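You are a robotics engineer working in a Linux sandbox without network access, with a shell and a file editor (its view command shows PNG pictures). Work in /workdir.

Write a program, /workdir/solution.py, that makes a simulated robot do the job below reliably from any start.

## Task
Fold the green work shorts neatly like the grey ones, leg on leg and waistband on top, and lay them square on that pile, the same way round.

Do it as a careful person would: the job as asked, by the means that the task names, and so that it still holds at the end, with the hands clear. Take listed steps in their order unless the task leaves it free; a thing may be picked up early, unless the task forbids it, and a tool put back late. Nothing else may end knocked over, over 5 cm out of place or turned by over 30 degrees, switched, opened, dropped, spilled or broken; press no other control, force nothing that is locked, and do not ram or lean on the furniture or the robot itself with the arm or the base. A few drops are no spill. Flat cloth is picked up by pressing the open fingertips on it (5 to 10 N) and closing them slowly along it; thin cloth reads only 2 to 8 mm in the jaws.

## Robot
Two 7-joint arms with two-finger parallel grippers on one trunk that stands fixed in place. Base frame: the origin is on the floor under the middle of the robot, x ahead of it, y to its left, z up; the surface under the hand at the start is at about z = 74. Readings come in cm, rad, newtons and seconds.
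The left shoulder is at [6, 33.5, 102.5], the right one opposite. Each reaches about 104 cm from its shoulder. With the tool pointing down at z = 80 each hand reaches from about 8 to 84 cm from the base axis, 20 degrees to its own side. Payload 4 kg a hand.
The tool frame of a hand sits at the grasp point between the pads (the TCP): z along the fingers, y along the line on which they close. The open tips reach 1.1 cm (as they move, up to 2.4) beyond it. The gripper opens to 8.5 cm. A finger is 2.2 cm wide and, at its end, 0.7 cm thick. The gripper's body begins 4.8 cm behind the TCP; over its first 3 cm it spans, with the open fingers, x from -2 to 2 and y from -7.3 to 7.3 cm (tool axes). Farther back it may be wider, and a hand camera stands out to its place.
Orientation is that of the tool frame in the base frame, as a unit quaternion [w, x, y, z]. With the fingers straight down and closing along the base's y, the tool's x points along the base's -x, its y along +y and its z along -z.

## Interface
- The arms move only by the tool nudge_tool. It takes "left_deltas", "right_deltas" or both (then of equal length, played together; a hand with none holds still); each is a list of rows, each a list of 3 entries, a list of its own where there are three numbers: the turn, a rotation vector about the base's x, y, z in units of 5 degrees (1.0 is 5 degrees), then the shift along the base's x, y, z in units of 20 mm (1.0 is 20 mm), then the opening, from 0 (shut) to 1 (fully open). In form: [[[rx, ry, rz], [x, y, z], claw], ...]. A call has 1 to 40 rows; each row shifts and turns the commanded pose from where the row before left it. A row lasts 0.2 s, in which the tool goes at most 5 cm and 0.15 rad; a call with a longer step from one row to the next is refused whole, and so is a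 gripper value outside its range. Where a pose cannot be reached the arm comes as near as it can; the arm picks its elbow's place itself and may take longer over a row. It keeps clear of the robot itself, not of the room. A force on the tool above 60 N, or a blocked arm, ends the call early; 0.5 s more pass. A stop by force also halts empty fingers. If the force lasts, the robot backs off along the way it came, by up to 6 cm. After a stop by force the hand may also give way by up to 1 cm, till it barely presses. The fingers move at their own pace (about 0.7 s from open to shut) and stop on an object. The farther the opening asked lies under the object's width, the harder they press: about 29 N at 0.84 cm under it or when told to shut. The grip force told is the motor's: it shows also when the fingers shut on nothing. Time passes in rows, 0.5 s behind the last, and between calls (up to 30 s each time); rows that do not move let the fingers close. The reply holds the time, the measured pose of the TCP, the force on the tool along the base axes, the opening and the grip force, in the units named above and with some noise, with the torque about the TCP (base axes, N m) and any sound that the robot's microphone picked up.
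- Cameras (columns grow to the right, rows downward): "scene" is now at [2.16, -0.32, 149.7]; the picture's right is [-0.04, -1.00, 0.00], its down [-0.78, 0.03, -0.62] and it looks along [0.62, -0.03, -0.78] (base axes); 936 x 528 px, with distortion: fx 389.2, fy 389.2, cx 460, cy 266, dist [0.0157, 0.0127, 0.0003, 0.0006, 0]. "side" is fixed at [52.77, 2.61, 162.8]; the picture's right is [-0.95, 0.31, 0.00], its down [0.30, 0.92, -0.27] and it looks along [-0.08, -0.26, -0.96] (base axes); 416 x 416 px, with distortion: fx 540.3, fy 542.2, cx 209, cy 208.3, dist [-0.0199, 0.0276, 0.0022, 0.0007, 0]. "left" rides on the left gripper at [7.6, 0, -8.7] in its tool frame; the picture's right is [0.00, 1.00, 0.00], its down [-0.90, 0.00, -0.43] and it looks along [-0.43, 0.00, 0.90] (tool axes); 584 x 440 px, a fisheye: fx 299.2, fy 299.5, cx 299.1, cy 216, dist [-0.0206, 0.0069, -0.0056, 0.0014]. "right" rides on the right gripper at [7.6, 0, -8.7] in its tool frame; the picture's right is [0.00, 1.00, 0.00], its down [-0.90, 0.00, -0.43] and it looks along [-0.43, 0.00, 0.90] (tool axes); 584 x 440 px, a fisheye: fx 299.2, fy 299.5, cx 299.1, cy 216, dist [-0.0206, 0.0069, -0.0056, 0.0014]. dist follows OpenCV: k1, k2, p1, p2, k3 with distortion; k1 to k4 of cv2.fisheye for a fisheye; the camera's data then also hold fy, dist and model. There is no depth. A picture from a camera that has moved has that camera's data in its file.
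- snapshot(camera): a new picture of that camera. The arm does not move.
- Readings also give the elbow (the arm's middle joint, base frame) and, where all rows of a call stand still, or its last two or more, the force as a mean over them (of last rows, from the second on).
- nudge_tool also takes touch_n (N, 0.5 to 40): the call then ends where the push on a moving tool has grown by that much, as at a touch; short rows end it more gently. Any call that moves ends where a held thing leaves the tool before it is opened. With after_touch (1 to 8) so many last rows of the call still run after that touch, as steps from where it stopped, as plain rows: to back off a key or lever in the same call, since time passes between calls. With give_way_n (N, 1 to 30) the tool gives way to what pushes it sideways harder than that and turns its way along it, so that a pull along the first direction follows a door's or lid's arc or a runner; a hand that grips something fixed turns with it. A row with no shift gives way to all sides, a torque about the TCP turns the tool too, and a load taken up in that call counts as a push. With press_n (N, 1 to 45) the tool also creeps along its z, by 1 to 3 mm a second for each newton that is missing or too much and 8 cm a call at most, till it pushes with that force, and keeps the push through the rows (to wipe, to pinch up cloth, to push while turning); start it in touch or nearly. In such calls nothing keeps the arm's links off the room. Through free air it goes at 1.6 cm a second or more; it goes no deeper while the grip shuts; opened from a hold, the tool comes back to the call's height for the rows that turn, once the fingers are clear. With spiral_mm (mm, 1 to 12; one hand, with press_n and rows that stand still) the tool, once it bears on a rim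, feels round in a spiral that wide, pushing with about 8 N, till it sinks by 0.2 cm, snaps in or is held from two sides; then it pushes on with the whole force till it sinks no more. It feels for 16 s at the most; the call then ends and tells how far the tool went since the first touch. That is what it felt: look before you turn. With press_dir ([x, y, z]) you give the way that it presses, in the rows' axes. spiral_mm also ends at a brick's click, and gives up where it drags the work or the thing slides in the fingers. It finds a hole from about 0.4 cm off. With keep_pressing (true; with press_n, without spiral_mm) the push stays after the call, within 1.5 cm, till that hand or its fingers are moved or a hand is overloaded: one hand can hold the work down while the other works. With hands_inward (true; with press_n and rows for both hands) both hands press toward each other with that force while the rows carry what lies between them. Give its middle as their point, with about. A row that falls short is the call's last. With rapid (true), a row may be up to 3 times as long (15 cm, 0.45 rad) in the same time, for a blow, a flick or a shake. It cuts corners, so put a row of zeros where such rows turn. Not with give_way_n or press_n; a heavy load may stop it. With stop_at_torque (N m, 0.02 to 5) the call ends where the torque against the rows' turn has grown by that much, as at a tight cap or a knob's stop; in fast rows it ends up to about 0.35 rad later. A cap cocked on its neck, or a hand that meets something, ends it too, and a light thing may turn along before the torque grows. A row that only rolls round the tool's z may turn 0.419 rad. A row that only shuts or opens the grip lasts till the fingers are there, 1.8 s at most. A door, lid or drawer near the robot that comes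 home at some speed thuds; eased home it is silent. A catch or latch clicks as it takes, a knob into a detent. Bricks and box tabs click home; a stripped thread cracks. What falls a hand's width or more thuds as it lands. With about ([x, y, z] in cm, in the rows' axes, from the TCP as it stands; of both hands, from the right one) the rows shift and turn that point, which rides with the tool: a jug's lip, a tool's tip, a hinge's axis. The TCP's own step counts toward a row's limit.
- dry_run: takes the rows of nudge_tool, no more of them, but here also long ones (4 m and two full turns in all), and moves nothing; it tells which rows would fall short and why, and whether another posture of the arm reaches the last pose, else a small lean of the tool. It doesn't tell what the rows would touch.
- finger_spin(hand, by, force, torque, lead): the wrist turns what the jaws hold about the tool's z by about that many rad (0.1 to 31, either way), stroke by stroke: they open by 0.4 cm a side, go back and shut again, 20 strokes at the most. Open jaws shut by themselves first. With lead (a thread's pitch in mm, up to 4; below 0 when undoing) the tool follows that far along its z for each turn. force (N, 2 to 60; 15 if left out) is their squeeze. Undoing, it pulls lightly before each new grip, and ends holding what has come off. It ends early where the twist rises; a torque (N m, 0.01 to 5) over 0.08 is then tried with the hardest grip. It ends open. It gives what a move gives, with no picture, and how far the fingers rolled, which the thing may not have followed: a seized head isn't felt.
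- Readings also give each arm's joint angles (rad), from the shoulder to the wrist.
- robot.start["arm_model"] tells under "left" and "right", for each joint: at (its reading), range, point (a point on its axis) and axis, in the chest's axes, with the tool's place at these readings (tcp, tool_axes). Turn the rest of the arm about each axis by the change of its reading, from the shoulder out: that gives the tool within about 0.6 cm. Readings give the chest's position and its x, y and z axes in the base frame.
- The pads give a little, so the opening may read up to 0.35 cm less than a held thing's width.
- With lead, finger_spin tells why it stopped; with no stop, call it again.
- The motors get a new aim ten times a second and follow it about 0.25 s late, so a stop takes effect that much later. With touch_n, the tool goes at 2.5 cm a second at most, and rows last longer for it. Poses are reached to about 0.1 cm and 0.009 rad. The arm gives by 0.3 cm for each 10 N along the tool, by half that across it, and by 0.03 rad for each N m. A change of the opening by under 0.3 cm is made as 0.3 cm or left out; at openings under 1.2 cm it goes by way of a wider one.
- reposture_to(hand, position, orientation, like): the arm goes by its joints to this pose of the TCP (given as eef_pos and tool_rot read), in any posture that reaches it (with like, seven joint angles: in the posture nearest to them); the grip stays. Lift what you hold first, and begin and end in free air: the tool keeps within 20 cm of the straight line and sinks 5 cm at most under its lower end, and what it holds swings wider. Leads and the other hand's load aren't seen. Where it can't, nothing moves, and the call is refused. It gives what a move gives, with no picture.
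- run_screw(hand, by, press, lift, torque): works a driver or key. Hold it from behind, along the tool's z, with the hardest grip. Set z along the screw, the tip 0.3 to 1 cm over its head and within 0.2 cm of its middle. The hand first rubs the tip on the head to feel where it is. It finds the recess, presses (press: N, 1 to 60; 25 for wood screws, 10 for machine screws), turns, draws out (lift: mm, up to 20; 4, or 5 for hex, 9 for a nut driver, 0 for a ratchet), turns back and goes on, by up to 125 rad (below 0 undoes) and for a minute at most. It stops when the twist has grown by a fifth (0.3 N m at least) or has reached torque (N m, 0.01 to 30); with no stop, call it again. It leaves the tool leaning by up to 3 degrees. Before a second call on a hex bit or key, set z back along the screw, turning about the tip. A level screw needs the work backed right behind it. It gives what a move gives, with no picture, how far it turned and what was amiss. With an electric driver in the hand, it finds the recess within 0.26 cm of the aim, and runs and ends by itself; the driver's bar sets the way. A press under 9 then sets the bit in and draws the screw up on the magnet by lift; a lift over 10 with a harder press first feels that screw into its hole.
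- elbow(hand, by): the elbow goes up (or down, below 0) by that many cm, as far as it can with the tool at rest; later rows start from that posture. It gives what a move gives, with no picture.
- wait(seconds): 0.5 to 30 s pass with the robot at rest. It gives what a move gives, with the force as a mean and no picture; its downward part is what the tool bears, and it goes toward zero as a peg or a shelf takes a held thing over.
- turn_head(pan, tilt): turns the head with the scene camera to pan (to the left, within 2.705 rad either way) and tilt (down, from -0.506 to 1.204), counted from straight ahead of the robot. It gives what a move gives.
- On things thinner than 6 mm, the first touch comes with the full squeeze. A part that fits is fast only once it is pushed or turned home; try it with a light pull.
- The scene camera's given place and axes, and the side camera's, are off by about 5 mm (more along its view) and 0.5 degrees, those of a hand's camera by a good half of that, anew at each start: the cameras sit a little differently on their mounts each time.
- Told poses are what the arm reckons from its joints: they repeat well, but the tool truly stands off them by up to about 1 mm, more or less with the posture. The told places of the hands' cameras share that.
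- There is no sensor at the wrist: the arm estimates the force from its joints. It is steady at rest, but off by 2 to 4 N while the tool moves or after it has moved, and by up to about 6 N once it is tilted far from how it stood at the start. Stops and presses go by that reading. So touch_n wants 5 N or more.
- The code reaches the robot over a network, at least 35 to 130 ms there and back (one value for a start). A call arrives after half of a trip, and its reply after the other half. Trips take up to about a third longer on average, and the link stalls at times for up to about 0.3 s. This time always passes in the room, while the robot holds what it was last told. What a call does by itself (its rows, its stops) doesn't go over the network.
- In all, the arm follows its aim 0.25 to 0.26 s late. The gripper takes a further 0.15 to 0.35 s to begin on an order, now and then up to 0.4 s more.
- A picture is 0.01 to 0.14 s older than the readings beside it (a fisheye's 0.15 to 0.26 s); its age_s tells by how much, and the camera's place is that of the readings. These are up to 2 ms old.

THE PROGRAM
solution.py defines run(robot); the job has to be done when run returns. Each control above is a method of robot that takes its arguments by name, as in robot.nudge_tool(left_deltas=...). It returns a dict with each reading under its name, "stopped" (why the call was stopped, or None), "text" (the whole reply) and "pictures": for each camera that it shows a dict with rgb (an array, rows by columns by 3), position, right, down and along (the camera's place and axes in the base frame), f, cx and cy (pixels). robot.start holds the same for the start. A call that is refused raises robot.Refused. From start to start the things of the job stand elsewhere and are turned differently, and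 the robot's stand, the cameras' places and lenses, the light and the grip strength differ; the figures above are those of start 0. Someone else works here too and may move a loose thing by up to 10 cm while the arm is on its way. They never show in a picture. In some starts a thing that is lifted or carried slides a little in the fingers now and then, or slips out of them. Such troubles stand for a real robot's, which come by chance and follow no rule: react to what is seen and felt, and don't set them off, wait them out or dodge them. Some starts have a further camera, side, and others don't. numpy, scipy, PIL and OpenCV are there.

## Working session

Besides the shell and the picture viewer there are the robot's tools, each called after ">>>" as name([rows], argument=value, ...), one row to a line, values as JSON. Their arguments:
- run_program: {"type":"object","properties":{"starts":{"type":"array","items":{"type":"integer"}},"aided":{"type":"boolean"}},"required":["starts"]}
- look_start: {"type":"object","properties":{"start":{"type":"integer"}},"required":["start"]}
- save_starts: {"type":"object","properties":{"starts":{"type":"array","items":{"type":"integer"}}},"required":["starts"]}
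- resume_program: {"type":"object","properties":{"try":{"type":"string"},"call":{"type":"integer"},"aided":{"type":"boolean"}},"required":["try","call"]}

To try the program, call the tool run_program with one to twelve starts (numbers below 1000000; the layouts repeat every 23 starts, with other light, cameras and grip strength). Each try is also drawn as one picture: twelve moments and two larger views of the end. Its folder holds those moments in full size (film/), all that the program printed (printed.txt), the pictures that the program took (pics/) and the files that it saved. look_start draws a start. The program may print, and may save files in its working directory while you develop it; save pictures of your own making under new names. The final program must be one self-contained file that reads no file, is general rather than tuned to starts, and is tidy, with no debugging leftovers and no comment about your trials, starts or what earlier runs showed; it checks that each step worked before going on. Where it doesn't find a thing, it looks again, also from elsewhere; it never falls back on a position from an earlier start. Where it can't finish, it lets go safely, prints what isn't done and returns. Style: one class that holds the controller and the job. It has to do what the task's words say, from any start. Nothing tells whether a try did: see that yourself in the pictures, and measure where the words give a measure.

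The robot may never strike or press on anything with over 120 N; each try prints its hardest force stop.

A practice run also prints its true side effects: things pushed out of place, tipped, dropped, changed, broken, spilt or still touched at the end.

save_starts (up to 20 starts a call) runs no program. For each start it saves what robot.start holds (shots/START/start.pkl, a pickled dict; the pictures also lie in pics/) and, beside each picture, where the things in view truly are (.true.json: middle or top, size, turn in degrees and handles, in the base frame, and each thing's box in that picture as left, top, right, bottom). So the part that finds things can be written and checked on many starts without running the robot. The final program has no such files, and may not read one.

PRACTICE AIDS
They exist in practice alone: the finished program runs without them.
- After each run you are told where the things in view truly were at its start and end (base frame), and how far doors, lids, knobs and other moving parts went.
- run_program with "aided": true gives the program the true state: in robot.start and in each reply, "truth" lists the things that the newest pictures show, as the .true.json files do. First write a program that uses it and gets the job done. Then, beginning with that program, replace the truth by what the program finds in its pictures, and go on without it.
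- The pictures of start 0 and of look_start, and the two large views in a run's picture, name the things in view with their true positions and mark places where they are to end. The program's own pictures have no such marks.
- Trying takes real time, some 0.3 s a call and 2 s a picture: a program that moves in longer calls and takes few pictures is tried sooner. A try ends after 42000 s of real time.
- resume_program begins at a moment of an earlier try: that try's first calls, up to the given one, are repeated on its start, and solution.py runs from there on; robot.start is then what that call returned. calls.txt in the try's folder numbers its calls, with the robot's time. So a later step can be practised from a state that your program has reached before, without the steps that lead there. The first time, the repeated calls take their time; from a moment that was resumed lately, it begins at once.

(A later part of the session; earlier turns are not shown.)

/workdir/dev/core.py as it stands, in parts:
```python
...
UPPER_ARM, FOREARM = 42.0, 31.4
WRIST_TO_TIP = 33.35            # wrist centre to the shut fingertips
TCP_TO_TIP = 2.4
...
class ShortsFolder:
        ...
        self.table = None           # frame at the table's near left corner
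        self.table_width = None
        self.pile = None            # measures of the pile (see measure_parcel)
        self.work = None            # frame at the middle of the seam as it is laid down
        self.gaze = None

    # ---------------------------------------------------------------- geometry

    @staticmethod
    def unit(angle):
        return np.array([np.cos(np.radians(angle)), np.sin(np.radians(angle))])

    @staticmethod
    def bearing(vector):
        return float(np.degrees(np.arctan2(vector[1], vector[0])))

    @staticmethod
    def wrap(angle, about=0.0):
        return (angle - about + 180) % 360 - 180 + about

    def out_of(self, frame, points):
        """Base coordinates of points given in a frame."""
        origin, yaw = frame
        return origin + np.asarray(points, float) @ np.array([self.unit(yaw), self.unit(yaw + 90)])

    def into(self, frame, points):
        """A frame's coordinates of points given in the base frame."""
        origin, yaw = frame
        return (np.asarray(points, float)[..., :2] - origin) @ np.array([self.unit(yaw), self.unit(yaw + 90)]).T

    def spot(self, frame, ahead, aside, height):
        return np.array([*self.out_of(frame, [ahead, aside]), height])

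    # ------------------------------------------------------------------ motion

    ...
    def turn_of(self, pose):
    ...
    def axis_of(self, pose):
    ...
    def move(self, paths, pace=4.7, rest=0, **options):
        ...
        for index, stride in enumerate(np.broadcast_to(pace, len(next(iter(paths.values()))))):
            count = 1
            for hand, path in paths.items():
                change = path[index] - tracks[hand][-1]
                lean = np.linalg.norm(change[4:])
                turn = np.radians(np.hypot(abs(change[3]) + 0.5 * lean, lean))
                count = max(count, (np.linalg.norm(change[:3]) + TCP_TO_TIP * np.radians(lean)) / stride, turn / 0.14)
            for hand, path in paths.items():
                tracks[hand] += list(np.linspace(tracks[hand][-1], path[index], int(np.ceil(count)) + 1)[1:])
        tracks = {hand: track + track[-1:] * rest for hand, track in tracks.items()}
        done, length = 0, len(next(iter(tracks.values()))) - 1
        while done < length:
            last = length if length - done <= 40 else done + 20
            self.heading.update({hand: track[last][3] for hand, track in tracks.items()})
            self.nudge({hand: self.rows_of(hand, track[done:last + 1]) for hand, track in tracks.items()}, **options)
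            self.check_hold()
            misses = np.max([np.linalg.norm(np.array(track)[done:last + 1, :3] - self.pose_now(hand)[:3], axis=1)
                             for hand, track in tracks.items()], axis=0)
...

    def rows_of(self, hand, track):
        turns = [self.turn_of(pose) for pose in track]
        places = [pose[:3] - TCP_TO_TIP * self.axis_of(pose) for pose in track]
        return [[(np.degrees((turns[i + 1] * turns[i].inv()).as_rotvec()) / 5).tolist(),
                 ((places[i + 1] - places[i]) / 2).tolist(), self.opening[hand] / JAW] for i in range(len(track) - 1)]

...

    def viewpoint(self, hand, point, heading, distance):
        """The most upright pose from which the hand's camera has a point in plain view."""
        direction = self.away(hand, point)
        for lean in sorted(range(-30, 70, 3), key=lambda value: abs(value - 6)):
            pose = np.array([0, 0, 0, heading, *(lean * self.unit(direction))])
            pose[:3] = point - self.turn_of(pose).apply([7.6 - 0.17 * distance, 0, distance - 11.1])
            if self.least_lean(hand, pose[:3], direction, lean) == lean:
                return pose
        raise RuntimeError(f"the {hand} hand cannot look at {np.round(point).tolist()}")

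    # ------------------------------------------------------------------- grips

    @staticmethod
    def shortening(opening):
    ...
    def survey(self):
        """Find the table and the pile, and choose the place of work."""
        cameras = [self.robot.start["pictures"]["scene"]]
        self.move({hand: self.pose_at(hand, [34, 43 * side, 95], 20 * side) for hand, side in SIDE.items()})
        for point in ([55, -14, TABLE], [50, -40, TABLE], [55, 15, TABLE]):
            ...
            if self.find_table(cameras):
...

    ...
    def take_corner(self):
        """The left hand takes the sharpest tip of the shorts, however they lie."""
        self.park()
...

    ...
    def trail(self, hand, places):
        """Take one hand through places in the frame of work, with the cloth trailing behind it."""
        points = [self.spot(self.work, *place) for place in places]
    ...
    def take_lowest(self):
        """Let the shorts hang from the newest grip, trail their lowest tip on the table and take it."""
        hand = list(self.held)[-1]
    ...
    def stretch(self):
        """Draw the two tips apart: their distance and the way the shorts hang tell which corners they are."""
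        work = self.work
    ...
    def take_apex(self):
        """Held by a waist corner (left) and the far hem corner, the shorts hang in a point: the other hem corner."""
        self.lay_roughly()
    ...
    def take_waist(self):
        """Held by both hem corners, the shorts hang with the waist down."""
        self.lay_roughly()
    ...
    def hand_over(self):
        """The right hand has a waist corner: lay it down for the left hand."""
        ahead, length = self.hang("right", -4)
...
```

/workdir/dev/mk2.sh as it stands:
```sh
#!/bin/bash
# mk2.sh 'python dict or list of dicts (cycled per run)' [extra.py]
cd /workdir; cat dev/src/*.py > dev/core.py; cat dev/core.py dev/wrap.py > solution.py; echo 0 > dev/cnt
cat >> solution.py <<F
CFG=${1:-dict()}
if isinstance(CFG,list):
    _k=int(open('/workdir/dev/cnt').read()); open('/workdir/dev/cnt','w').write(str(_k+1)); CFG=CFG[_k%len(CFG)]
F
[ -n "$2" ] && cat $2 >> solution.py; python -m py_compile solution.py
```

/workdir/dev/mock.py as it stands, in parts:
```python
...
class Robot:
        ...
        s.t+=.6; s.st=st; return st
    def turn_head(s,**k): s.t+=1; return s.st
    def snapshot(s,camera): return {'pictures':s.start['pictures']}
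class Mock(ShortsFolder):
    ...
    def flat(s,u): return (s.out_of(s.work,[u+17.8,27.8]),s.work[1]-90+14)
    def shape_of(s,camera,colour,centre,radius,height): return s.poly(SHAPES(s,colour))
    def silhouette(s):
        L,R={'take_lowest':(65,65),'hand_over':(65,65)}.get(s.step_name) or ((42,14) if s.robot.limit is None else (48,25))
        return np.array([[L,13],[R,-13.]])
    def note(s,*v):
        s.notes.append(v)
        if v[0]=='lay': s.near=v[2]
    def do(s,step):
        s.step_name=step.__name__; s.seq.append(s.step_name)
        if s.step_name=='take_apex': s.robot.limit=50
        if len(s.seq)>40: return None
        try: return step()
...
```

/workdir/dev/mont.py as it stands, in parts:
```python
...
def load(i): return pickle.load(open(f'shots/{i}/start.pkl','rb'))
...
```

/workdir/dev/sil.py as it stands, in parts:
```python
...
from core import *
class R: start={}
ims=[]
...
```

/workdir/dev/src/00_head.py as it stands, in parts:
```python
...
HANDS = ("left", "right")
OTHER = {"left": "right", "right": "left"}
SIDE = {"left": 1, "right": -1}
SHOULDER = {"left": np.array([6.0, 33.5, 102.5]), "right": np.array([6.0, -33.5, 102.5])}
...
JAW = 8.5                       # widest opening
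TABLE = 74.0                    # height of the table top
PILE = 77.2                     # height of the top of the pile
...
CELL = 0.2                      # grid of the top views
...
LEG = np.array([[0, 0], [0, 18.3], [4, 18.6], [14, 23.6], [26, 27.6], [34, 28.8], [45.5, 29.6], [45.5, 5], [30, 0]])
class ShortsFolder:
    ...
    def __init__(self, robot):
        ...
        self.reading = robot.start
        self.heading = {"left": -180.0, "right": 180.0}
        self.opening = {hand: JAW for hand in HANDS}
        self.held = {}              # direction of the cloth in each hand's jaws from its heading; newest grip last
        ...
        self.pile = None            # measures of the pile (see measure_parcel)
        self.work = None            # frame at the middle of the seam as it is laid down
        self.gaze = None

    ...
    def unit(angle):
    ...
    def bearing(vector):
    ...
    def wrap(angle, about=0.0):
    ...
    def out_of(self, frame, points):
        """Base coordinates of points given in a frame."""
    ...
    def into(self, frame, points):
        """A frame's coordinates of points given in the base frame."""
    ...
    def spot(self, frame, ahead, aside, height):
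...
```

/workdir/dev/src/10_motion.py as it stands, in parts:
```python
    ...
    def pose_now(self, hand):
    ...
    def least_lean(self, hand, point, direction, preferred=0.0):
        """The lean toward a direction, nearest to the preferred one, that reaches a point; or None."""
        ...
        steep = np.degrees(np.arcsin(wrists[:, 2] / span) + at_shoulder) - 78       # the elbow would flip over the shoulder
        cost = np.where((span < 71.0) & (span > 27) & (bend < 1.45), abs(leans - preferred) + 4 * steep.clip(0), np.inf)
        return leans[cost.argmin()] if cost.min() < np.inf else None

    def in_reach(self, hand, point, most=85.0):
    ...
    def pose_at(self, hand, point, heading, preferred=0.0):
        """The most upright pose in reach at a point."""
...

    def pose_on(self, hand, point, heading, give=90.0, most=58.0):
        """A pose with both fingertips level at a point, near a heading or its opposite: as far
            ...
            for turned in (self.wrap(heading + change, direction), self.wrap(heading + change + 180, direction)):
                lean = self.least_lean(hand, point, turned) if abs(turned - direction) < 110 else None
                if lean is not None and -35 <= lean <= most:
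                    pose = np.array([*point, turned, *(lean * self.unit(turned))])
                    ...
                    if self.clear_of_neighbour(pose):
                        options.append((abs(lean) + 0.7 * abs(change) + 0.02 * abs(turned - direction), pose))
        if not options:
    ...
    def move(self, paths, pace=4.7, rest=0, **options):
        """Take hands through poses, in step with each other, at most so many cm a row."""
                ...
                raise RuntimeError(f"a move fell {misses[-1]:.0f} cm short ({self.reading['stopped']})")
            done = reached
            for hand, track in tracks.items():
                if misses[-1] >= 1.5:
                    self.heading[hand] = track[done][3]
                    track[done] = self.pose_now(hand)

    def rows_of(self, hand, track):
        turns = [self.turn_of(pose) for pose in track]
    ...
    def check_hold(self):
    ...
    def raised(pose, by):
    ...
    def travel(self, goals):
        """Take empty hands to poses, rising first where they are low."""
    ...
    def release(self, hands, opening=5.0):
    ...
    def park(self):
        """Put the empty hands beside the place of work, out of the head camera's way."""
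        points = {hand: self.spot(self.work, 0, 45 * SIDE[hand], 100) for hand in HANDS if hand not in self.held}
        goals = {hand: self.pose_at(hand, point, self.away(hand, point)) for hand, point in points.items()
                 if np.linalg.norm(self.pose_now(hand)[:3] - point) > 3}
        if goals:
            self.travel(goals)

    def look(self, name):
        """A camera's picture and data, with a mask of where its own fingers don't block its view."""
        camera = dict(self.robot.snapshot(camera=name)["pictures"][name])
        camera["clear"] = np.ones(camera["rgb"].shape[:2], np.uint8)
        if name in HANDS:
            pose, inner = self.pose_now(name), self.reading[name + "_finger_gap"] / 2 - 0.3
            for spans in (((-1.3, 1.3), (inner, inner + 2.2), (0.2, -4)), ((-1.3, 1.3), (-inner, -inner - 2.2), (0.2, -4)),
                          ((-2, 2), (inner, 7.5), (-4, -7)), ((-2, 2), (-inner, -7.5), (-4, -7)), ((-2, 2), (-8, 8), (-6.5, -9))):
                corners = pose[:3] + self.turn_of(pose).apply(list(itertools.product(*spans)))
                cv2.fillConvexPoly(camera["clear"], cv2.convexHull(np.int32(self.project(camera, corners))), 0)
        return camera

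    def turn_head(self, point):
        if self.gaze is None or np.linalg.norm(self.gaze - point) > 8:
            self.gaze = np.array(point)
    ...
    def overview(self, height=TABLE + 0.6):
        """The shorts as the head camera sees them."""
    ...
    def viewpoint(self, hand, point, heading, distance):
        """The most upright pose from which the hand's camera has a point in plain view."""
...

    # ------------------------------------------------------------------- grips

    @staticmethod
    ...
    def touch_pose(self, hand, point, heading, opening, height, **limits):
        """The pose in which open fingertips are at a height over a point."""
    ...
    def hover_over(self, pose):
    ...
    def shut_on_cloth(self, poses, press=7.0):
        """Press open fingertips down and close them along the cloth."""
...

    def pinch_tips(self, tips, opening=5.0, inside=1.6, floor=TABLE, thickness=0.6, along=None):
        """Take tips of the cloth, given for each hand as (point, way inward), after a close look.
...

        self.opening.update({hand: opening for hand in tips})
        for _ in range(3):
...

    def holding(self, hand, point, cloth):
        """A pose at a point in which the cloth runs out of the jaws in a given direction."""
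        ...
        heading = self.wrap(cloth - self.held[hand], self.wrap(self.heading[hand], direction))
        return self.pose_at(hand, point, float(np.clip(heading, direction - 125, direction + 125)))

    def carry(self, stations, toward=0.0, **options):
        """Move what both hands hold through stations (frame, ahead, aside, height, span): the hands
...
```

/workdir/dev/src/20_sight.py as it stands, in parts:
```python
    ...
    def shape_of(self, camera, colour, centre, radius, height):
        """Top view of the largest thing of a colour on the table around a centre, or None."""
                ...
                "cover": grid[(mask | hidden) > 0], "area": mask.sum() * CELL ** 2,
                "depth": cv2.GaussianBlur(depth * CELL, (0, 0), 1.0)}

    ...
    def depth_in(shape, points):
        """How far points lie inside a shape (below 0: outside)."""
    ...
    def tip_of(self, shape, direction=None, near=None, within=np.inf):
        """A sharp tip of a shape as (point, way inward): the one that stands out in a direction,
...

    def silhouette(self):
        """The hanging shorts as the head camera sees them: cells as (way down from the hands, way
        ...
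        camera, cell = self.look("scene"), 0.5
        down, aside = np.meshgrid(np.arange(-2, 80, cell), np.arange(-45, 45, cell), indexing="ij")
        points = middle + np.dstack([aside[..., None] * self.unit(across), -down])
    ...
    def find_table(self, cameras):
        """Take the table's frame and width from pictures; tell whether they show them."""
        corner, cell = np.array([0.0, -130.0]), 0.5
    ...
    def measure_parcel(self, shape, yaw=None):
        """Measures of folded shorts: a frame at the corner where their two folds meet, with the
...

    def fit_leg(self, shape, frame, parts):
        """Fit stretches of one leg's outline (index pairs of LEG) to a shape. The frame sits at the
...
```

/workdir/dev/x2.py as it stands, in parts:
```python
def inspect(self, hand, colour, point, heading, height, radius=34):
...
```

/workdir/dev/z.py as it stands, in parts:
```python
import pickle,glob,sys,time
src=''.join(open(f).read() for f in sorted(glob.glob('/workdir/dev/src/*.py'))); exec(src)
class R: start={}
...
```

View /workdir/out/a.png

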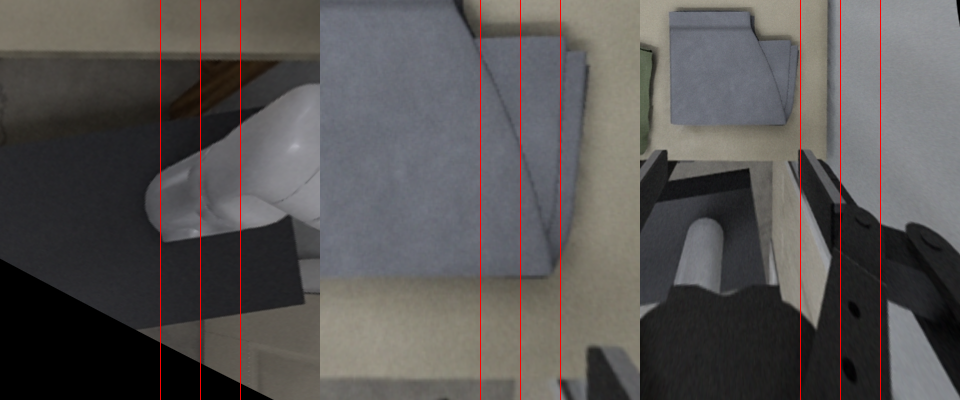

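```bash
cd /workdir; python - <<'E'
import pickle,numpy as np
for n in (0,2,5,8,10,18,20,22):
    s=pickle.load(open(f'shots/{n}/start.pkl','rb'))
    print(n,*[f"{np.round(s[h+'_eef_pos']).tolist()} {np.round(s[h+'_joint angles'],1).tolist()} e{np.round(s[h+'_elbow']).tolist()}" for h in('left','right')])
m=s['arm_model']['right']; print({k:(v if k!='joints' else [(j['range'],np.round(j['axis'],1).tolist()) for j in v]) for k,v in m.items()} if isinstance(m,dict) else m)
E
grep -h "J[lr]" runs/036_*/log.txt runs/042*/log.txt | head; head -c 900 runs/036_start20/log.txt
```

```text
0 [44.0, 13.0, 106.0] [0.0, 0.4, -0.7, 1.5, 0.2, 1.4, 2.5] e[20.0, 33.0, 142.0] [46.0, -29.0, 103.0] [-0.7, 0.7, -1.5, 1.6, 0.7, 1.5, 2.3] e[25.0, -51.0, 135.0]
2 [54.0, -5.0, 107.0] [0.6, 0.8, -0.1, 0.6, 0.1, 1.8, 2.5] e[31.0, 15.0, 131.0] [41.0, -59.0, 107.0] [-0.4, 0.3, 0.4, 1.4, -0.1, 1.4, -2.4] e[18.0, -38.0, 142.0]
5 [47.0, 59.0, 104.0] [-0.2, 0.5, 0.6, 1.4, -0.2, 1.4, -2.4] e[24.0, 38.0, 140.0] [38.0, 2.0, 103.0] [0.8, 0.4, -0.0, 1.4, 0.0, 1.3, 2.3] e[17.0, -21.0, 141.0]
8 [46.0, -6.0, 111.0] [0.8, 0.6, 0.0, 0.8, -0.0, 1.8, 2.4] e[24.0, 16.0, 136.0] [39.0, -48.0, 111.0] [0.1, 0.1, 0.6, 1.5, -0.1, 1.5, -2.6] e[11.0, -33.0, 144.0]
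10 [45.0, 11.0, 104.0] [0.1, 0.4, -0.6, 1.5, 0.2, 1.4, 2.4] e[23.0, 32.0, 141.0] [43.0, -33.0, 108.0] [2.1, -0.6, 1.4, 1.6, 0.6, 1.6, 2.5] e[18.0, -53.0, 138.0]
18 [52.0, 55.0, 101.0] [-0.1, 0.5, 0.6, 1.3, -0.3, 1.4, -2.4] e[28.0, 36.0, 138.0] [37.0, -5.0, 110.0] [0.7, 0.3, -0.0, 1.4, 0.0, 1.5, 2.4] e[15.0, -26.0, 143.0]
20 [54.0, 6.0, 108.0] [0.4, 0.6, -0.3, 0.9, 0.2, 1.6, 2.5] e[29.0, 25.0, 137.0] [47.0, -42.0, 101.0] [0.6, 0.4, 1.1, 1.7, -0.4, 1.3, -2.5] e[22.0, -24.0, 140.0]
22 [54.0, -4.0, 107.0] [0.7, 0.8, 0.0, 0.6, -0.0, 1.8, 2.5] e[30.0, 15.0, 132.0] [26.0, -38.0, 106.0] [-1.4, -0.4, -0.7, 2.0, -0.2, 1.4, -2.4] e[2.0, -18.0, 142.0]
{'at': [-1.3645, -0.36198, -0.73391, 2.00311, -0.24103, 1.41808, -2.44067], 'range': [[-3.05433, 3.05433], [-2.19911, 2.19911], [-3.05433, 3.05433], [0.03491, 2.53073], [-3.05433, 3.05433], [-2.04204, 2.04204], [-3.05433, 3.05433]], 'point': [[6.0, -33.0, -12.84], [5.47, -33.11, 0.0], [3.32, -25.95, 19.67], [2.18, -18.17, 39.2], [18.29, -30.97, 35.86], [26.3, -37.72, 34.23], [26.28, -37.71, 17.49]], 'axis': [[0.0, 0.0, 1.0], [0.9788, 0.2049, 0.0], [0.0726, -0.3467, -0.9352], [0.5985, 0.7652, -0.2372], [-0.7548, 0.6378, 0.1531], [0.6453, 0.7639, -0.0013], [0.0016, 0.0003, 1.0]], 'slides': [False, False, False, False, False, False, False], 'tcp': [26.26, -37.71, 3.28], 'tool_axes': [[-1.0, 0.0004, 0.0016], [0.0004, 1.0, -0.0003], [-0.0016, -0.0003, -1.0]]}
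  1 t=3/5  l [45.0, 23.2, 103.2] F[1, 0, 1] g8.51 r [41.5, -42.4, 99.6] F[-2, -1, 0] g8.51  right hand out of reach, approached as far as the arm can: row 12 (row 12: joint 6, 7 at its end (1 is at the shoulder); short by 0.4 cm and 0.122 rad)  Jr[0.5,1.2,2.2,1.8,-1.0,2.0,-3.1]
== survey at call 0 t=0
  1 t=3/5  l [45.0, 23.2, 103.2] F[1, 0, 1] g8.51 r [41.5, -42.4, 99.6] F[-2, -1, 0] g8.51  right hand out of reach, approached as far as the arm can: row 12 (row 12: joint 6, 7 at its end (1 is at the shoulder); short by 0.4 cm and 0.122 rad)  Jr[0.5,1.2,2.2,1.8,-1.0,2.0,-3.1]
!! FAIL a move was refused: row 1 steps farther than a row can; nothing moved
  2 snap p01 scene [[57.9, -18.4, 74.1], [54.2, -29.6, 74.1], [63.8, -34.8, 74.4], [71.6, -21.8, 74.3]] 86.1
END
```

```bash
cd /workdir; cp -r dev/src dev/src_v1; python - <<'E'
import re
def sub(f,a,b):
    s=open(f).read(); assert s.count(a)==1,(f,a,s.count(a)); open(f,'w').write(s.replace(a,b))
f='dev/src/00_head.py'
sub(f,'''        self.heading = {"left": -180.0, "right": 180.0}
''','''        self.heading = {hand: self.away(hand, self.reading[hand + "_eef_pos"])
                        - side * np.degrees(self.reading[hand + "_joint angles"][6]) for hand, side in SIDE.items()}
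''')
sub(f,'''        self.work = None            # frame at the middle of the seam as it is laid down
''','''        self.work = None            # frame at the middle of the line on which leg is folded onto leg
        self.leg = None             # frame at the middle of the waist, with the first axis down the legs
''')
f='dev/src/10_motion.py'
sub(f,'''        cost = np.where((span < 71.0) & (span > 27) & (bend < 1.45), abs(leans - preferred) + 4 * steep.clip(0), np.inf)
''','''        cost = abs(leans - preferred) + 4 * steep.clip(0) + 8 * (span - 70.8).clip(0)
        cost[(span > 72.2) | (span < 27) | (bend > 1.45)] = np.inf
''')
sub(f,'''    def pose_on(self, hand, point, heading, give=90.0, most=58.0):''','''    def pose_on(self, hand, point, heading, give=90.0, preferred=0.0):''')
sub(f,'''self.least_lean(hand, point, turned) if abs(turned - direction) < 110 else None
                if lean is not None and -35 <= lean <= most:''','''self.least_lean(hand, point, turned, preferred) if abs(turned - direction) < 110 else None
                if lean is not None and -35 <= lean <= 58:''')
sub(f,'options.append((abs(lean) + 0.7','options.append((abs(lean - preferred) + 0.7')
sub(f,'''            done = reached
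            for hand, track in tracks.items():
                if misses[-1] >= 1.5:
                    self.heading[hand] = track[done][3]
                    track[done] = self.pose_now(hand)
''','''            done = reached
            if done < last:
                length += 1
                for hand, track in tracks.items():
                    self.heading[hand] = track[done][3]
                    track[done:done + 1] = np.linspace(self.pose_now(hand), track[done + 1], 3)[:2]
''')
sub(f,'''        if goals:
            self.travel(goals)
''','''        if goals:
            self.travel(goals)
            self.untwist(goals)

    def untwist(self, hands):
        """Bring arms whose elbow has gone over or round the shoulder back to the plain posture."""
        for hand in hands:
            joints, place = self.reading[hand + "_joint angles"], self.reading[hand + "_eef_pos"]
            if joints[1] < 0 or abs(joints[2]) > 1.7 or abs(joints[4]) > 1.7:
                away = self.away(hand, place)
                first, last = -SIDE[hand] * np.radians([away, self.heading[hand] - away])
                try:
                    self.reading = self.robot.reposture_to(hand=hand, position=place, orientation=self.reading[hand + "_tool_rot"],
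                                                           like=[float(first), 0.3, 0.0, 1.7, 0.0, 1.2, float(last)])
                except self.robot.Refused:
                    pass
''')
sub(f,'''self.spot(self.work, 0, 45 * SIDE[hand], 100)''','''self.spot(self.work, 2, 43 * SIDE[hand], 100)''')
sub(f,'''    def holding(self, hand, point, cloth):''','''    def holding(self, hand, point, cloth, lean=0.0):''')
sub(f,'''direction - 125, direction + 125)))''','''direction - 125, direction + 125)), lean)''')
s=open(f).read()
s=s[:s.index('    def carry(')]+'''    def bar(self, frame, ahead, aside, height, span, rise=0.0):
        """Places for both hands, a span apart across a frame, the right one higher by a rise;
        they come back from a given distance ahead as far as their reach needs."""
        half = np.sqrt(span ** 2 - rise ** 2) / 2
        for shortened in np.arange(ahead, ahead - 60, -1.0):
            points = {hand: self.spot(frame, shortened, aside + side * half, height - side * rise / 2) for hand, side in SIDE.items()}
            if all(self.in_reach(hand, point) for hand, point in points.items()):
                return points
        raise RuntimeError("the hands cannot both reach the place")

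    def carry(self, stations, leans=None, **options):
        """Move what both hands hold through places; the cloth leaves each pair of jaws toward the other."""
        self.move({hand: [self.holding(hand, points[hand], self.bearing(points[OTHER[hand]] - points[hand]), (leans or {}).get(hand, 0.0))
                          for points in stations] for hand in HANDS}, **options)

    def span(self):
        return float(np.linalg.norm(self.pose_now("left")[:3] - self.pose_now("right")[:3]))

'''
a=s.index('    def pinch_tips('); b=s.index('        self.opening.update({hand: opening for hand in tips})')
s=s[:a]+'''    def pinch_tip(self, hand, tip, opening=5.0, inside=1.6):
        """Take a tip of the cloth, given as (point, way inward), after a close look."""
        def pose_for(heading, give=90.0):
            return self.touch_pose(hand, point + inside * self.unit(inward), heading, opening, TABLE + 0.7, give=give)

        point, inward = tip
        self.opening[hand] = opening
        for _ in range(3):
            self.travel({hand: self.hover_over(pose_for(inward))})
            expected, shape = point, self.shape_of(self.look(hand), "green", point, 16, TABLE + 0.6)
            if shape is None:
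                raise RuntimeError("the cloth is not where it was")
            point, inward = self.tip_of(shape, near=expected, within=9)
            self.note("tip", expected, point, inward)
            if np.linalg.norm(point - expected) < 3.5:
                break
        pose = pose_for(inward)
        if abs(pose[3] - self.heading[hand]) > 60:
            pose = pose_for(self.heading[hand], 30)
        self.move({hand: self.raised(pose, 5)})
        self.shut_on_cloth({hand: pose})
        self.held[hand] = inward - pose[3]
        self.check_hold()

'''+s[s.index('    def holding('):]
s=s.replace('''    # ------------------------------------------------------------------- grips
''','''    def inspect(self, hand, colour, point, height, heading=None, radius=34):
        """A piece of cloth as a hand's camera sees it from above."""
        self.travel({hand: self.viewpoint(hand, [*point, height], self.away(hand, point) if heading is None else heading, 37)})
        shape = self.shape_of(self.look(hand), colour, point, radius, height)
        if shape is None:
            raise RuntimeError(f"the {colour} shorts are not where they were")
        return shape

    # ------------------------------------------------------------------- grips
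''')
open(f,'w').write(s)
f='dev/src/20_sight.py'
s=open(f).read()
s=s[:s.index('    def fit_leg(')]+'''    def fit_leg(self, shape, frame):
        """Fit one leg's outline to a shape, from a first guess of its frame. Gives the frame and,
        for each stretch of the outline, how far inside the shape its points lie."""
        stretches = [np.linspace(a, b, 3 + int(np.linalg.norm(a - b) / 1.5))[1:-1] for a, b in zip(LEG, np.roll(LEG, -1, 0))]
        points = np.vstack(stretches)
        fit = least_squares(lambda p: self.depth_in(shape, self.out_of((p[:2], p[2]), points)),
                            [*frame[0], frame[1]], loss="soft_l1", f_scale=0.5, x_scale=[1, 1, 2])
        frame = (fit.x[:2], fit.x[2])
        return frame, [self.depth_in(shape, self.out_of(frame, stretch)) for stretch in stretches]

'''
s=s.replace('"depth": cv2.GaussianBlur(depth * CELL, (0, 0), 1.0)}','"depth": cv2.GaussianBlur(np.float64(depth) * CELL, (0, 0), 1.0)}')
s=s.replace('np.arange(-2, 80, cell)','np.arange(-4, 80, cell)')
open(f,'w').write(s)
E
cat > dev/src/30_spread.py <<'E'
    # ------------------------------------------------------------------ survey

    def survey(self):
        """Find the table and the pile, and choose the place of work."""
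        cameras = [self.robot.start["pictures"]["scene"]]
        self.move({hand: self.pose_at(hand, [36, 43 * side, 95], 20 * side) for hand, side in SIDE.items()})
        self.untwist(HANDS)
        for point in ([55, -14, TABLE], [50, -40, TABLE], [55, 15, TABLE], [35, -50, TABLE]):
            self.turn_head(np.array(point))
            cameras.append(self.look("scene"))
            if self.find_table(cameras):
                pile = self.shape_of(cameras[-1], "grey", self.out_of(self.table, [40, -self.table_width / 2]), 60, PILE)
                if pile and pile["area"] > 600:
                    break
        else:
            raise RuntimeError("the table with the pile is not in sight")
        self.pile = self.measure_parcel(pile)
        aside = (self.into(self.table, pile["cells"])[:, 1].max() - 8) / 2
        for ahead in range(7, 40):
            self.work = (self.out_of(self.table, [ahead, aside]), self.table[1] + 2)
            ends = {hand: self.out_of(self.work, [-9, 20 * side]) for hand, side in SIDE.items()}
            if all(end[0] > 24 and np.linalg.norm(end - SHOULDER[hand][:2]) > 26 for hand, end in ends.items()):
                break
        self.note("work", ahead, aside, "pile", self.into(self.table, self.pile["frame"][0]), self.pile["frame"][1] - self.table[1])
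        return self.take_corner

    # --------------------------------------------------------------- spreading

    def take_corner(self):
        """The left hand takes the sharpest tip of the shorts, however they lie."""
        self.park()
        shape = self.inspect("left", "green", self.overview(TABLE + 3)["cells"].mean(0), TABLE + 0.7, radius=40)
        self.pinch_tip("left", self.tip_of(shape), opening=4.2, inside=0.9)
        return self.take_lowest

    def reach_ahead(self, hand, aside, height, distance):
        """How far ahead in the frame of work a hand gets within a distance of its shoulder."""
        ahead, offset = self.into(self.work, SHOULDER[hand])
        return ahead + np.sqrt(distance ** 2 - (aside - offset) ** 2 - (height - SHOULDER[hand][2]) ** 2)

    def hang(self, hand, aside):
        """Let the shorts hang from one hand; gives how far ahead, and how far down they reach."""
        if OTHER[hand] in self.held:
            self.release([OTHER[hand]])
        self.park()
        now = self.pose_now(hand)
        ahead = min(32, self.reach_ahead(hand, aside, 146, 100), self.reach_ahead(OTHER[hand], aside, TABLE, 95))
        top = self.holding(hand, self.spot(self.work, ahead, aside, 146), self.work[1] - 90 * SIDE[hand])
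        rise = self.pose_at(hand, [*(now[:2] + top[:2]) / 2, max(now[2] + 5, 108)], now[3])
        self.move({hand: [self.pose_at(hand, now[:3] + [0, 0, 5], now[3]), rise, top]}, rest=2)
        return ahead, self.silhouette()[:, 0].max()

    def trail(self, hand, places):
        """Take one hand through places in the frame of work, with the cloth trailing behind it."""
        points = [self.spot(self.work, *place) for place in places]
        behind = self.bearing(points[0] - points[-1])
        self.move({hand: [self.holding(hand, point, behind) for point in points]}, pace=4.2)
        return behind

    def take_lowest(self):
        """Let the shorts hang from the newest grip, trail their lowest tip on the table and take it."""
        hand = list(self.held)[-1]
        start, end = (-14, 24) if hand == "left" else (14, -20)
        ahead, length = self.hang(hand, start)
        self.note("hang", hand, ahead, length)
        touch = min(TABLE + length + 3, 143)
        behind = self.trail(hand, [(ahead, start, touch), ((ahead + 10) / 2, (start + end) / 2, touch - 13),
                                   (8, end, max(touch - 34, 92))])
        self.pinch_tip(OTHER[hand], self.tip_of(self.overview(), (behind + self.wrap(self.work[1] - 90 * SIDE[hand], behind)) / 2))
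        return self.stretch

    def stretch(self):
        """Draw the two tips apart: their distance and the way the shorts hang tell which corners they are."""
        self.move({hand: self.raised(self.pose_now(hand), 4) for hand in HANDS})
        for span in (32, 43, 58):
            self.carry([self.bar(self.work, 26, 0, 135, span)], pace=4.7 if span < 40 else 1.5, rest=2)
            cells = self.silhouette()
            sag = cells[abs(cells[:, 1]) < 4, 0].min(initial=50)
            left, right = (cells[abs(cells[:, 1] - aside) < 2, 0].max(initial=0) for aside in (13, -13))
            self.note("span", span, "sag", sag, "sides", left, right, "depth", cells[:, 0].max(), "area", len(cells) / 4)
            if sag < (2 if span < 40 else 7):
                break
        if span > 55 and max(left, right) > 33:
            if min(left, right) > 33:
                return self.take_waist
            return self.take_apex if left > right else self.hand_over
        if 40 < span < 55 and max(left, right) > 42 and min(left, right) < 33:
            return self.lay_leg if left > right else self.hand_over
        return self.take_lowest

    def lay_roughly(self, hand):
        """Trail what hangs between the hands onto the table, where a hand can reach its far end, and free that hand."""
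        span, aside = self.span() - 1, 23 - self.span() / 2
        end = min(4, self.reach_ahead(hand, 10, TABLE, 97) - 40)
        self.carry([self.bar(self.work, ahead, aside, height, span)
                    for ahead, height in ((26, 133), (end + 40, 123), (end + 36, 115), (end + 15, 95), (end, 83))], pace=4.2)
        self.release([hand])

    def take_apex(self):
        """Held by a waist corner (left) and the far hem corner, the shorts hang in a point: the other hem corner."""
        self.lay_roughly("right")
        self.pinch_tip("right", self.tip_of(self.overview(), self.work[1]), opening=5.5, inside=1.8)
        return self.stretch

    def take_waist(self):
        """Held by both hem corners, the shorts hang with the waist down."""
        self.lay_roughly("left")
        self.pinch_tip("left", self.tip_of(self.overview(), self.work[1] + 30))
        return self.stretch

    def hand_over(self):
        """The right hand has a waist corner: lay it down for the left hand."""
        ahead, length = self.hang("right", -4)
        self.trail("right", [(ahead, -4, min(TABLE + length, 143)), (min(ahead, 22), 12, 110), (14, 4, 92), (6, -10, TABLE + 1.5)])
        corner = self.pose_now("right")[:2]
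        self.release(["right"])
        self.park()
        self.pinch_tip("left", self.tip_of(self.overview(), near=corner, within=10))
        return self.take_lowest

E
cat > dev/src/40_fold.py <<'E'
    # ----------------------------------------------------------------- folding

    def lay_leg(self):
        """Held by one side seam, the shorts hang open: trail the lower leg on the table until it lies flat."""
        work, span = self.work, 41
        runway = (self.out_of(work, [-9, 0]), work[1] - 14)
        far = next(ahead for ahead in range(75, 0, -1) if all(
            np.linalg.norm(self.spot(runway, ahead, side * span / 2, 135) - SHOULDER[hand]) < 102 for hand, side in SIDE.items()))
        self.note("lay", far)
        self.carry([self.bar(work, 26, 0, 135, span), self.bar(runway, far, 0, 135, span)], rest=2)
        self.carry([self.bar(runway, far - 4, 0, 130, span), self.bar(runway, far - 17, 0, 122, span, 2),
                    self.bar(work, -9, 0, TABLE + 20, span, 10), self.bar(work, -3, 0, TABLE + 19, span - 2, 9)], pace=4.2)
        return self.fold_legs

    def leg_between(self, waist, hem):
        """The frame of a leg whose outer corners are at these points."""
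        yaw = self.bearing(hem - waist) - self.bearing(LEG[6] - LEG[1])
        return self.out_of(((waist + hem) / 2, yaw), -(LEG[1] + LEG[6]) / 2), yaw

    def fold_legs(self):
        """Lay the held leg on the other. The seam is kept slack till the end, or its curved edge would flop over."""
        def arc(leg, turn, slack):
            return {hand: self.spot(leg, down + slack * share, out * np.cos(np.radians(turn)),
                                    TABLE + 1.8 + rise * out * np.sin(np.radians(turn)))
                    for hand, down, out, rise, share in (("left", 1.1, 17.2, 0.8, 1.5), ("right", 44.4, 28.5, 0.7, -4.5))}

        shape = self.overview()
        corners = {"left": self.tip_of(shape, self.work[1] + 55)[0], "right": self.tip_of(shape, self.work[1] - 25)[0]}
        leg = self.leg_between(*corners.values())
        self.note("far", *[self.into(self.work, point) for point in corners.values()], leg[1] - self.work[1])
        self.carry([arc(leg, 75, 1), arc(leg, 50, 1)], pace=3.5)
        for hand, expected in corners.items():
            corners[hand] = self.tip_of(self.shape_of(self.look(hand), "green", expected, 12, TABLE + 0.5), near=expected, within=6)[0]
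        self.leg = self.leg_between(*corners.values())
        self.note("close", *[self.into(self.work, point) for point in corners.values()], np.linalg.norm(np.subtract(*corners.values())))
        self.carry([arc(self.leg, 30, 1), arc(self.leg, 10, 0.8), arc(self.leg, 0, 0)], pace=3.5)
        self.release(HANDS)
        return self.take_middle

    def take_middle(self):
        """Pinch both legs at each end of the line of the second fold; lifted there, they hang folded."""
        self.park()
        self.opening.update(left=5.5, right=JAW)
        frame = self.pile["frame"]
        self.pile = self.measure_parcel(self.inspect("right", "grey", self.out_of(frame, [13, -14]), PILE, frame[1]), frame[1])
        shape = self.inspect("right", "green", self.out_of(self.leg, [24, 14]), TABLE + 0.7, self.leg[1] + 90)
        self.leg, depths = self.fit_leg(shape, self.leg)
        self.note("half", shape["area"], *[np.array([depth.min(), depth.max()]) for depth in depths])
        self.opening["right"] = 5.5
        down = self.pile["length"] - 0.6
        poses = {hand: self.touch_pose(hand, self.out_of(self.leg, [down, out]), self.leg[1] + 90, 5.5, TABLE + 1.0, give=give, preferred=lean)
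                 for hand, out, give, lean in (("left", 2.2, 45, 22), ("right", 25.4, 20, 0))}
        self.travel({hand: self.raised(pose, 8) for hand, pose in poses.items()})
        self.shut_on_cloth(poses, 8.0)
        self.held = {hand: self.leg[1] + 90 * SIDE[hand] - pose[3] for hand, pose in poses.items()}
        self.check_hold()
        return self.lay_on_pile

    def lay_on_pile(self):
        """Carry the folded shorts over and trail them onto the pile, waistband first."""
        def ridge(frame, ahead, height):
            return self.bar(frame, ahead, -span / 2, height, span)

        span, leans, pile = self.span(), {"left": 22, "right": 8}, self.pile["frame"]
        start, end = (self.pose_now("left")[:2], self.leg[1] + 180), (self.out_of(pile, [1.5, -2.2]), pile[1])
        swing = next(swing for swing in range(0, 70, 3) if self.in_reach("left", self.spot((end[0], end[1] + swing), 27, 0, 104), 75))
        runway = (end[0], end[1] + swing)
        self.note("swing", swing)
        over = self.out_of(runway, [27, 0])
        self.carry([ridge(start, 0, 80), ridge(start, 0, 104)]
                   + [ridge((start[0] + share * (over - start[0]), start[1] + share * self.wrap(runway[1] - start[1])), 0, 108)
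                      for share in (0.33, 0.67, 1)], leans, pace=3.5, rest=3)
        cells = self.silhouette()
        self.note("parcel", cells[:, 0].max(), len(cells) / 4)
        self.carry([ridge(runway, 27, 103), ridge(runway, 17.5, 95), ridge((end[0], end[1] + swing / 2), 7.5, 87),
                    ridge(end, 0, PILE + 2.3)], leans, pace=3)
        self.look("scene")
        self.release(HANDS)
        return self.check_pile

    def check_pile(self):
        """Measure how the shorts lie on the pile."""
        pile = self.pile["frame"]
        self.park()
        self.opening["right"] = JAW
        parcel = self.measure_parcel(self.inspect("right", "green", self.out_of(pile, [13, -14]), PILE + 1.4, pile[1]), pile[1])
        self.note("final", self.into(pile, parcel["frame"][0]), parcel["frame"][1] - pile[1], parcel["length"], parcel["width"], parcel["skew"])
        self.park()
        return None

E
cat > dev/mock_shapes.py <<'E'
SHOW=('lay','swing')
def SHAPES(s,colour):
    n=s.step_name; W=lambda P:s.out_of(s.work,np.array(P,float))
    PK=np.array([[0,0],[26.4,0],[26.4,-18.5],[20,-20],[20,-29.6],[0,-27.6]])
    if colour=='grey' or n in('check_pile','lay_on_pile'): return s.out_of((s.out_of(s.table,[10.7,-60]),s.table[1]+1),PK)
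    if n=='take_corner': return s.out_of(s.table,np.array([[15,-22],[15,-40],[33,-42],[33,-30],[40,-25],[33,-22.]]))
    if n=='take_lowest': a=s.ahead; return W([[8,24],[a+2,20],[a+2,-10],[a,-18],[a-10,-8]])
    if n=='take_apex': e=s.into(s.work,s.pose_now('left'))[0]; return W([[e,23],[e+39,10],[e,-35]])
    return s.out_of((W([0,22.75]),s.work[1]-90),LEG)
E
python - <<'E'
s=open('/workdir/dev/mock.py').read()
a=s.index('    def silhouette'); b=s.index('    def do(')
s=s[:a]+'''    def silhouette(s):
        if s.step_name in('take_lowest','hand_over'): return np.array([[65,0.]])
        if s.step_name=='lay_on_pile': return np.array([[d,a] for d in np.arange(0,24,.5) for a in np.arange(-14,14,.5)])
        if 'take_apex' in s.seq: return np.array([[50,13],[20,-13.],[0 if s.span()>40 else 10,0]]+[[20,0]]*6600)
        return np.array([[44,13],[20,-13.],[15,0]])
    def note(s,*v):
        s.notes.append(v)
        if v[0]=='hang': s.ahead=v[2]
'''+s[b:]
s=s.replace("        if s.step_name=='take_apex': s.robot.limit=50\n","").replace("    def turn_head(s,**k)","    def reposture_to(s,**k): return s.st\n    def turn_head(s,**k)")
open('/workdir/dev/mock.py','w').write(s)
E
sed -i 's/^class R: start={}/class R: start=pickle.load(open("\/workdir\/shots\/0\/start.pkl","rb"))/' dev/sil.py
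bash dev/mk2.sh; time python dev/mock.py
```

```text
0 t=110 check_pile [62] [0] take_lowest.r.far=73
1 t=111 check_pile [58] [0] take_corner.l.far=73
2 t=112 check_pile [53] [3]
3 t=109 check_pile [65] [0] take_corner.l.far=73
4 t=110 check_pile [67] [0] take_lowest.r.far=73 stretch.l.steep=85 take_middle.r.far=73
5 t=108 check_pile [41] [0] stretch.l.steep=95
6 t=109 check_pile [56] [0]
7 t=112 check_pile [66] [0] take_corner.l.far=73 take_lowest.r.far=73
8 t=113 check_pile [44] [36] stretch.r.steep=85 take_apex.r.far=73
9 t=111 check_pile [69] [0] take_corner.l.steep=85 take_lowest.r.far=73 stretch.l.steep=85 take_middle.l.steep=85 check_pile.l.steep=85
10 t=114 check_pile [62] [6]
11 t=111 check_pile [66] [0]
12 t=111 check_pile [65] [0] take_corner.l.far=73 take_lowest.r.far=74 stretch.r.far=73
13 t=110 check_pile [68] [0] stretch.l.steep=85
14 t=112 check_pile [57] [0]
15 t=108 check_pile [63] [0]
16 t=81 take_middle [66] FAIL take_middle=the right hand cannot look at [42.0, -37.0, 77.0]
17 t=109 check_pile [57] [0]
18 t=109 check_pile [47] [0] survey.r.steep=84 take_corner.l.steep=84 take_lowest.l.steep=86 stretch.l.steep=96 take_apex.l.steep=86 take_middle.l.steep=87 check_pile.l.steep=85
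19 t=111 check_pile [44] [18] lay_leg.r.steep=85 take_middle.l.far=73
20 t=111 check_pile [51] [9]
21 t=110 check_pile [43] [9] lay_leg.r.steep=85
22 t=113 check_pile [52] [18] survey.r.steep=103
real	0m4.851s
user	0m4.896s
sys	0m0.185s
```

```bash
cd /workdir; cat > dev/ed.py <<'E'
def sub(f,a,b):
    f='/workdir/dev/src/'+{'h':'00_head','m':'10_motion','s':'20_sight','p':'30_spread','f':'40_fold','j':'90_job'}[f]+'.py'
    s=open(f).read(); assert s.count(a)==1,(f,a,s.count(a)); open(f,'w').write(s.replace(a,b))
def method(f,name,text):
    """replace a whole method"""
    import re
    f='/workdir/dev/src/'+{'h':'00_head','m':'10_motion','s':'20_sight','p':'30_spread','f':'40_fold','j':'90_job'}[f]+'.py'
    s=open(f).read(); a=s.index(f'    def {name}('); m=re.search(r'\n(    def |    @|    # ---|\ndef )',s[a:]); b=a+m.start()+1 if m else len(s)
    open(f,'w').write(s[:a]+(text.strip('\n')+'\n\n' if text else '')+s[b:])
E
python - <<'E'
import sys; sys.path.insert(0,'dev')
from ed import *
method('m','least_lean','''
    @staticmethod
    def strain(hand, point, axes):
        """How awkward it is for an arm to have its fingertips at a point, for each direction of the fingers."""
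        wrists = np.asarray(point) - WRIST_TO_TIP * axes - SHOULDER[hand]
        span = np.linalg.norm(wrists, axis=1)
        at_wrist, at_shoulder = (np.arccos(np.clip((span ** 2 + near ** 2 - far ** 2) / (2 * span * near), -1, 1))
                                 for near, far in ((FOREARM, UPPER_ARM), (UPPER_ARM, FOREARM)))
        bend = np.arccos(np.clip((axes * wrists).sum(1) / span, -1, 1)) - at_wrist
        steep = np.degrees(np.arcsin(wrists[:, 2] / span) + at_shoulder) - 78       # the elbow would flip over the shoulder
        return np.where((span > ARM) | (span < 27) | (bend > 1.45), np.inf, 4 * steep.clip(0) + 8 * (span - ARM + 1.4).clip(0))

    def least_lean(self, hand, point, direction, preferred=0.0):
        """The lean toward a direction, nearest to the preferred one, that reaches a point; or None."""
        leans = np.arange(-60.0, 100.0)
        axes = np.column_stack([np.outer(np.sin(np.radians(leans)), self.unit(direction)), -np.cos(np.radians(leans))])
        cost = abs(leans - preferred) + self.strain(hand, point, axes)
        return leans[cost.argmin()] if cost.min() < np.inf else None
''')
method('m','viewpoint','''
    def viewpoint(self, hand, point, heading, distance):
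        """The most upright pose from which the hand's camera has a point in plain view."""
        options = []
        for lean in range(-45, 70, 3):
            pose = np.array([0, 0, 0, heading, *(lean * self.unit(self.away(hand, point)))])
            pose[:3] = point - self.turn_of(pose).apply([7.6 - 0.17 * distance, 0, distance - 11.1])
            options.append((abs(lean - 6) + self.strain(hand, pose[:3], self.axis_of(pose)[None])[0], pose))
        cost, pose = min(options, key=lambda option: option[0])
        if cost == np.inf:
            raise RuntimeError(f"the {hand} hand cannot look at {np.round(point).tolist()}")
        return pose
''')
sub('h','WRIST_TO_TIP = 33.35 ','ARM = 72.2                      # longest way from shoulder to wrist that is used\nWRIST_TO_TIP = 33.35 ')
sub('m','''                tracks[hand] += list(np.linspace(tracks[hand][-1], path[index], int(np.ceil(count)) + 1)[1:])
''','''                between = np.linspace(tracks[hand][-1], path[index], int(np.ceil(count)) + 1)[1:-1]
                tracks[hand] += [self.drawn_in(hand, pose) for pose in between] + [path[index]]
''')
sub('m','''    def rows_of(''','''    def drawn_in(self, hand, pose):
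        """A pose on the way, moved toward the shoulder if it is out of reach."""
        wrist = pose[:3] - WRIST_TO_TIP * self.axis_of(pose) - SHOULDER[hand]
        return pose - np.r_[wrist * max(0, 1 - ARM / np.linalg.norm(wrist)), 0, 0, 0]

    def rows_of(''')
E
bash dev/mk2.sh "{'until':260}"; python dev/mock.py | cut -c1-150 | grep -v '\]$'
```

```text
0 t=110 check_pile [62] [0] take_lowest.r.far=73
1 t=111 check_pile [58] [0] take_corner.l.far=73
3 t=109 check_pile [65] [0] take_corner.l.far=73
4 t=110 check_pile [67] [0] take_lowest.r.far=73 stretch.l.steep=85 take_middle.r.far=73
5 t=108 check_pile [41] [0] stretch.l.steep=95
7 t=112 check_pile [66] [0] take_corner.l.far=73 take_lowest.r.far=73
8 t=113 check_pile [44] [36] stretch.r.steep=85 take_apex.r.far=73
9 t=111 check_pile [69] [0] take_corner.l.steep=85 take_lowest.r.far=73 stretch.l.steep=85 take_middle.l.steep=85 check_pile.l.steep=85
12 t=111 check_pile [65] [0] take_corner.l.far=73 take_lowest.r.far=74 stretch.r.far=73
13 t=110 check_pile [68] [0] stretch.l.steep=85
18 t=109 check_pile [47] [0] survey.r.steep=84 take_corner.l.steep=84 take_lowest.l.steep=86 stretch.l.steep=96 take_apex.l.steep=86 take_middle.l.ste
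19 t=111 check_pile [44] [18] lay_leg.r.steep=85 take_middle.l.far=73
21 t=110 check_pile [43] [9] lay_leg.r.steep=85
22 t=113 check_pile [52] [18] survey.r.steep=103
```

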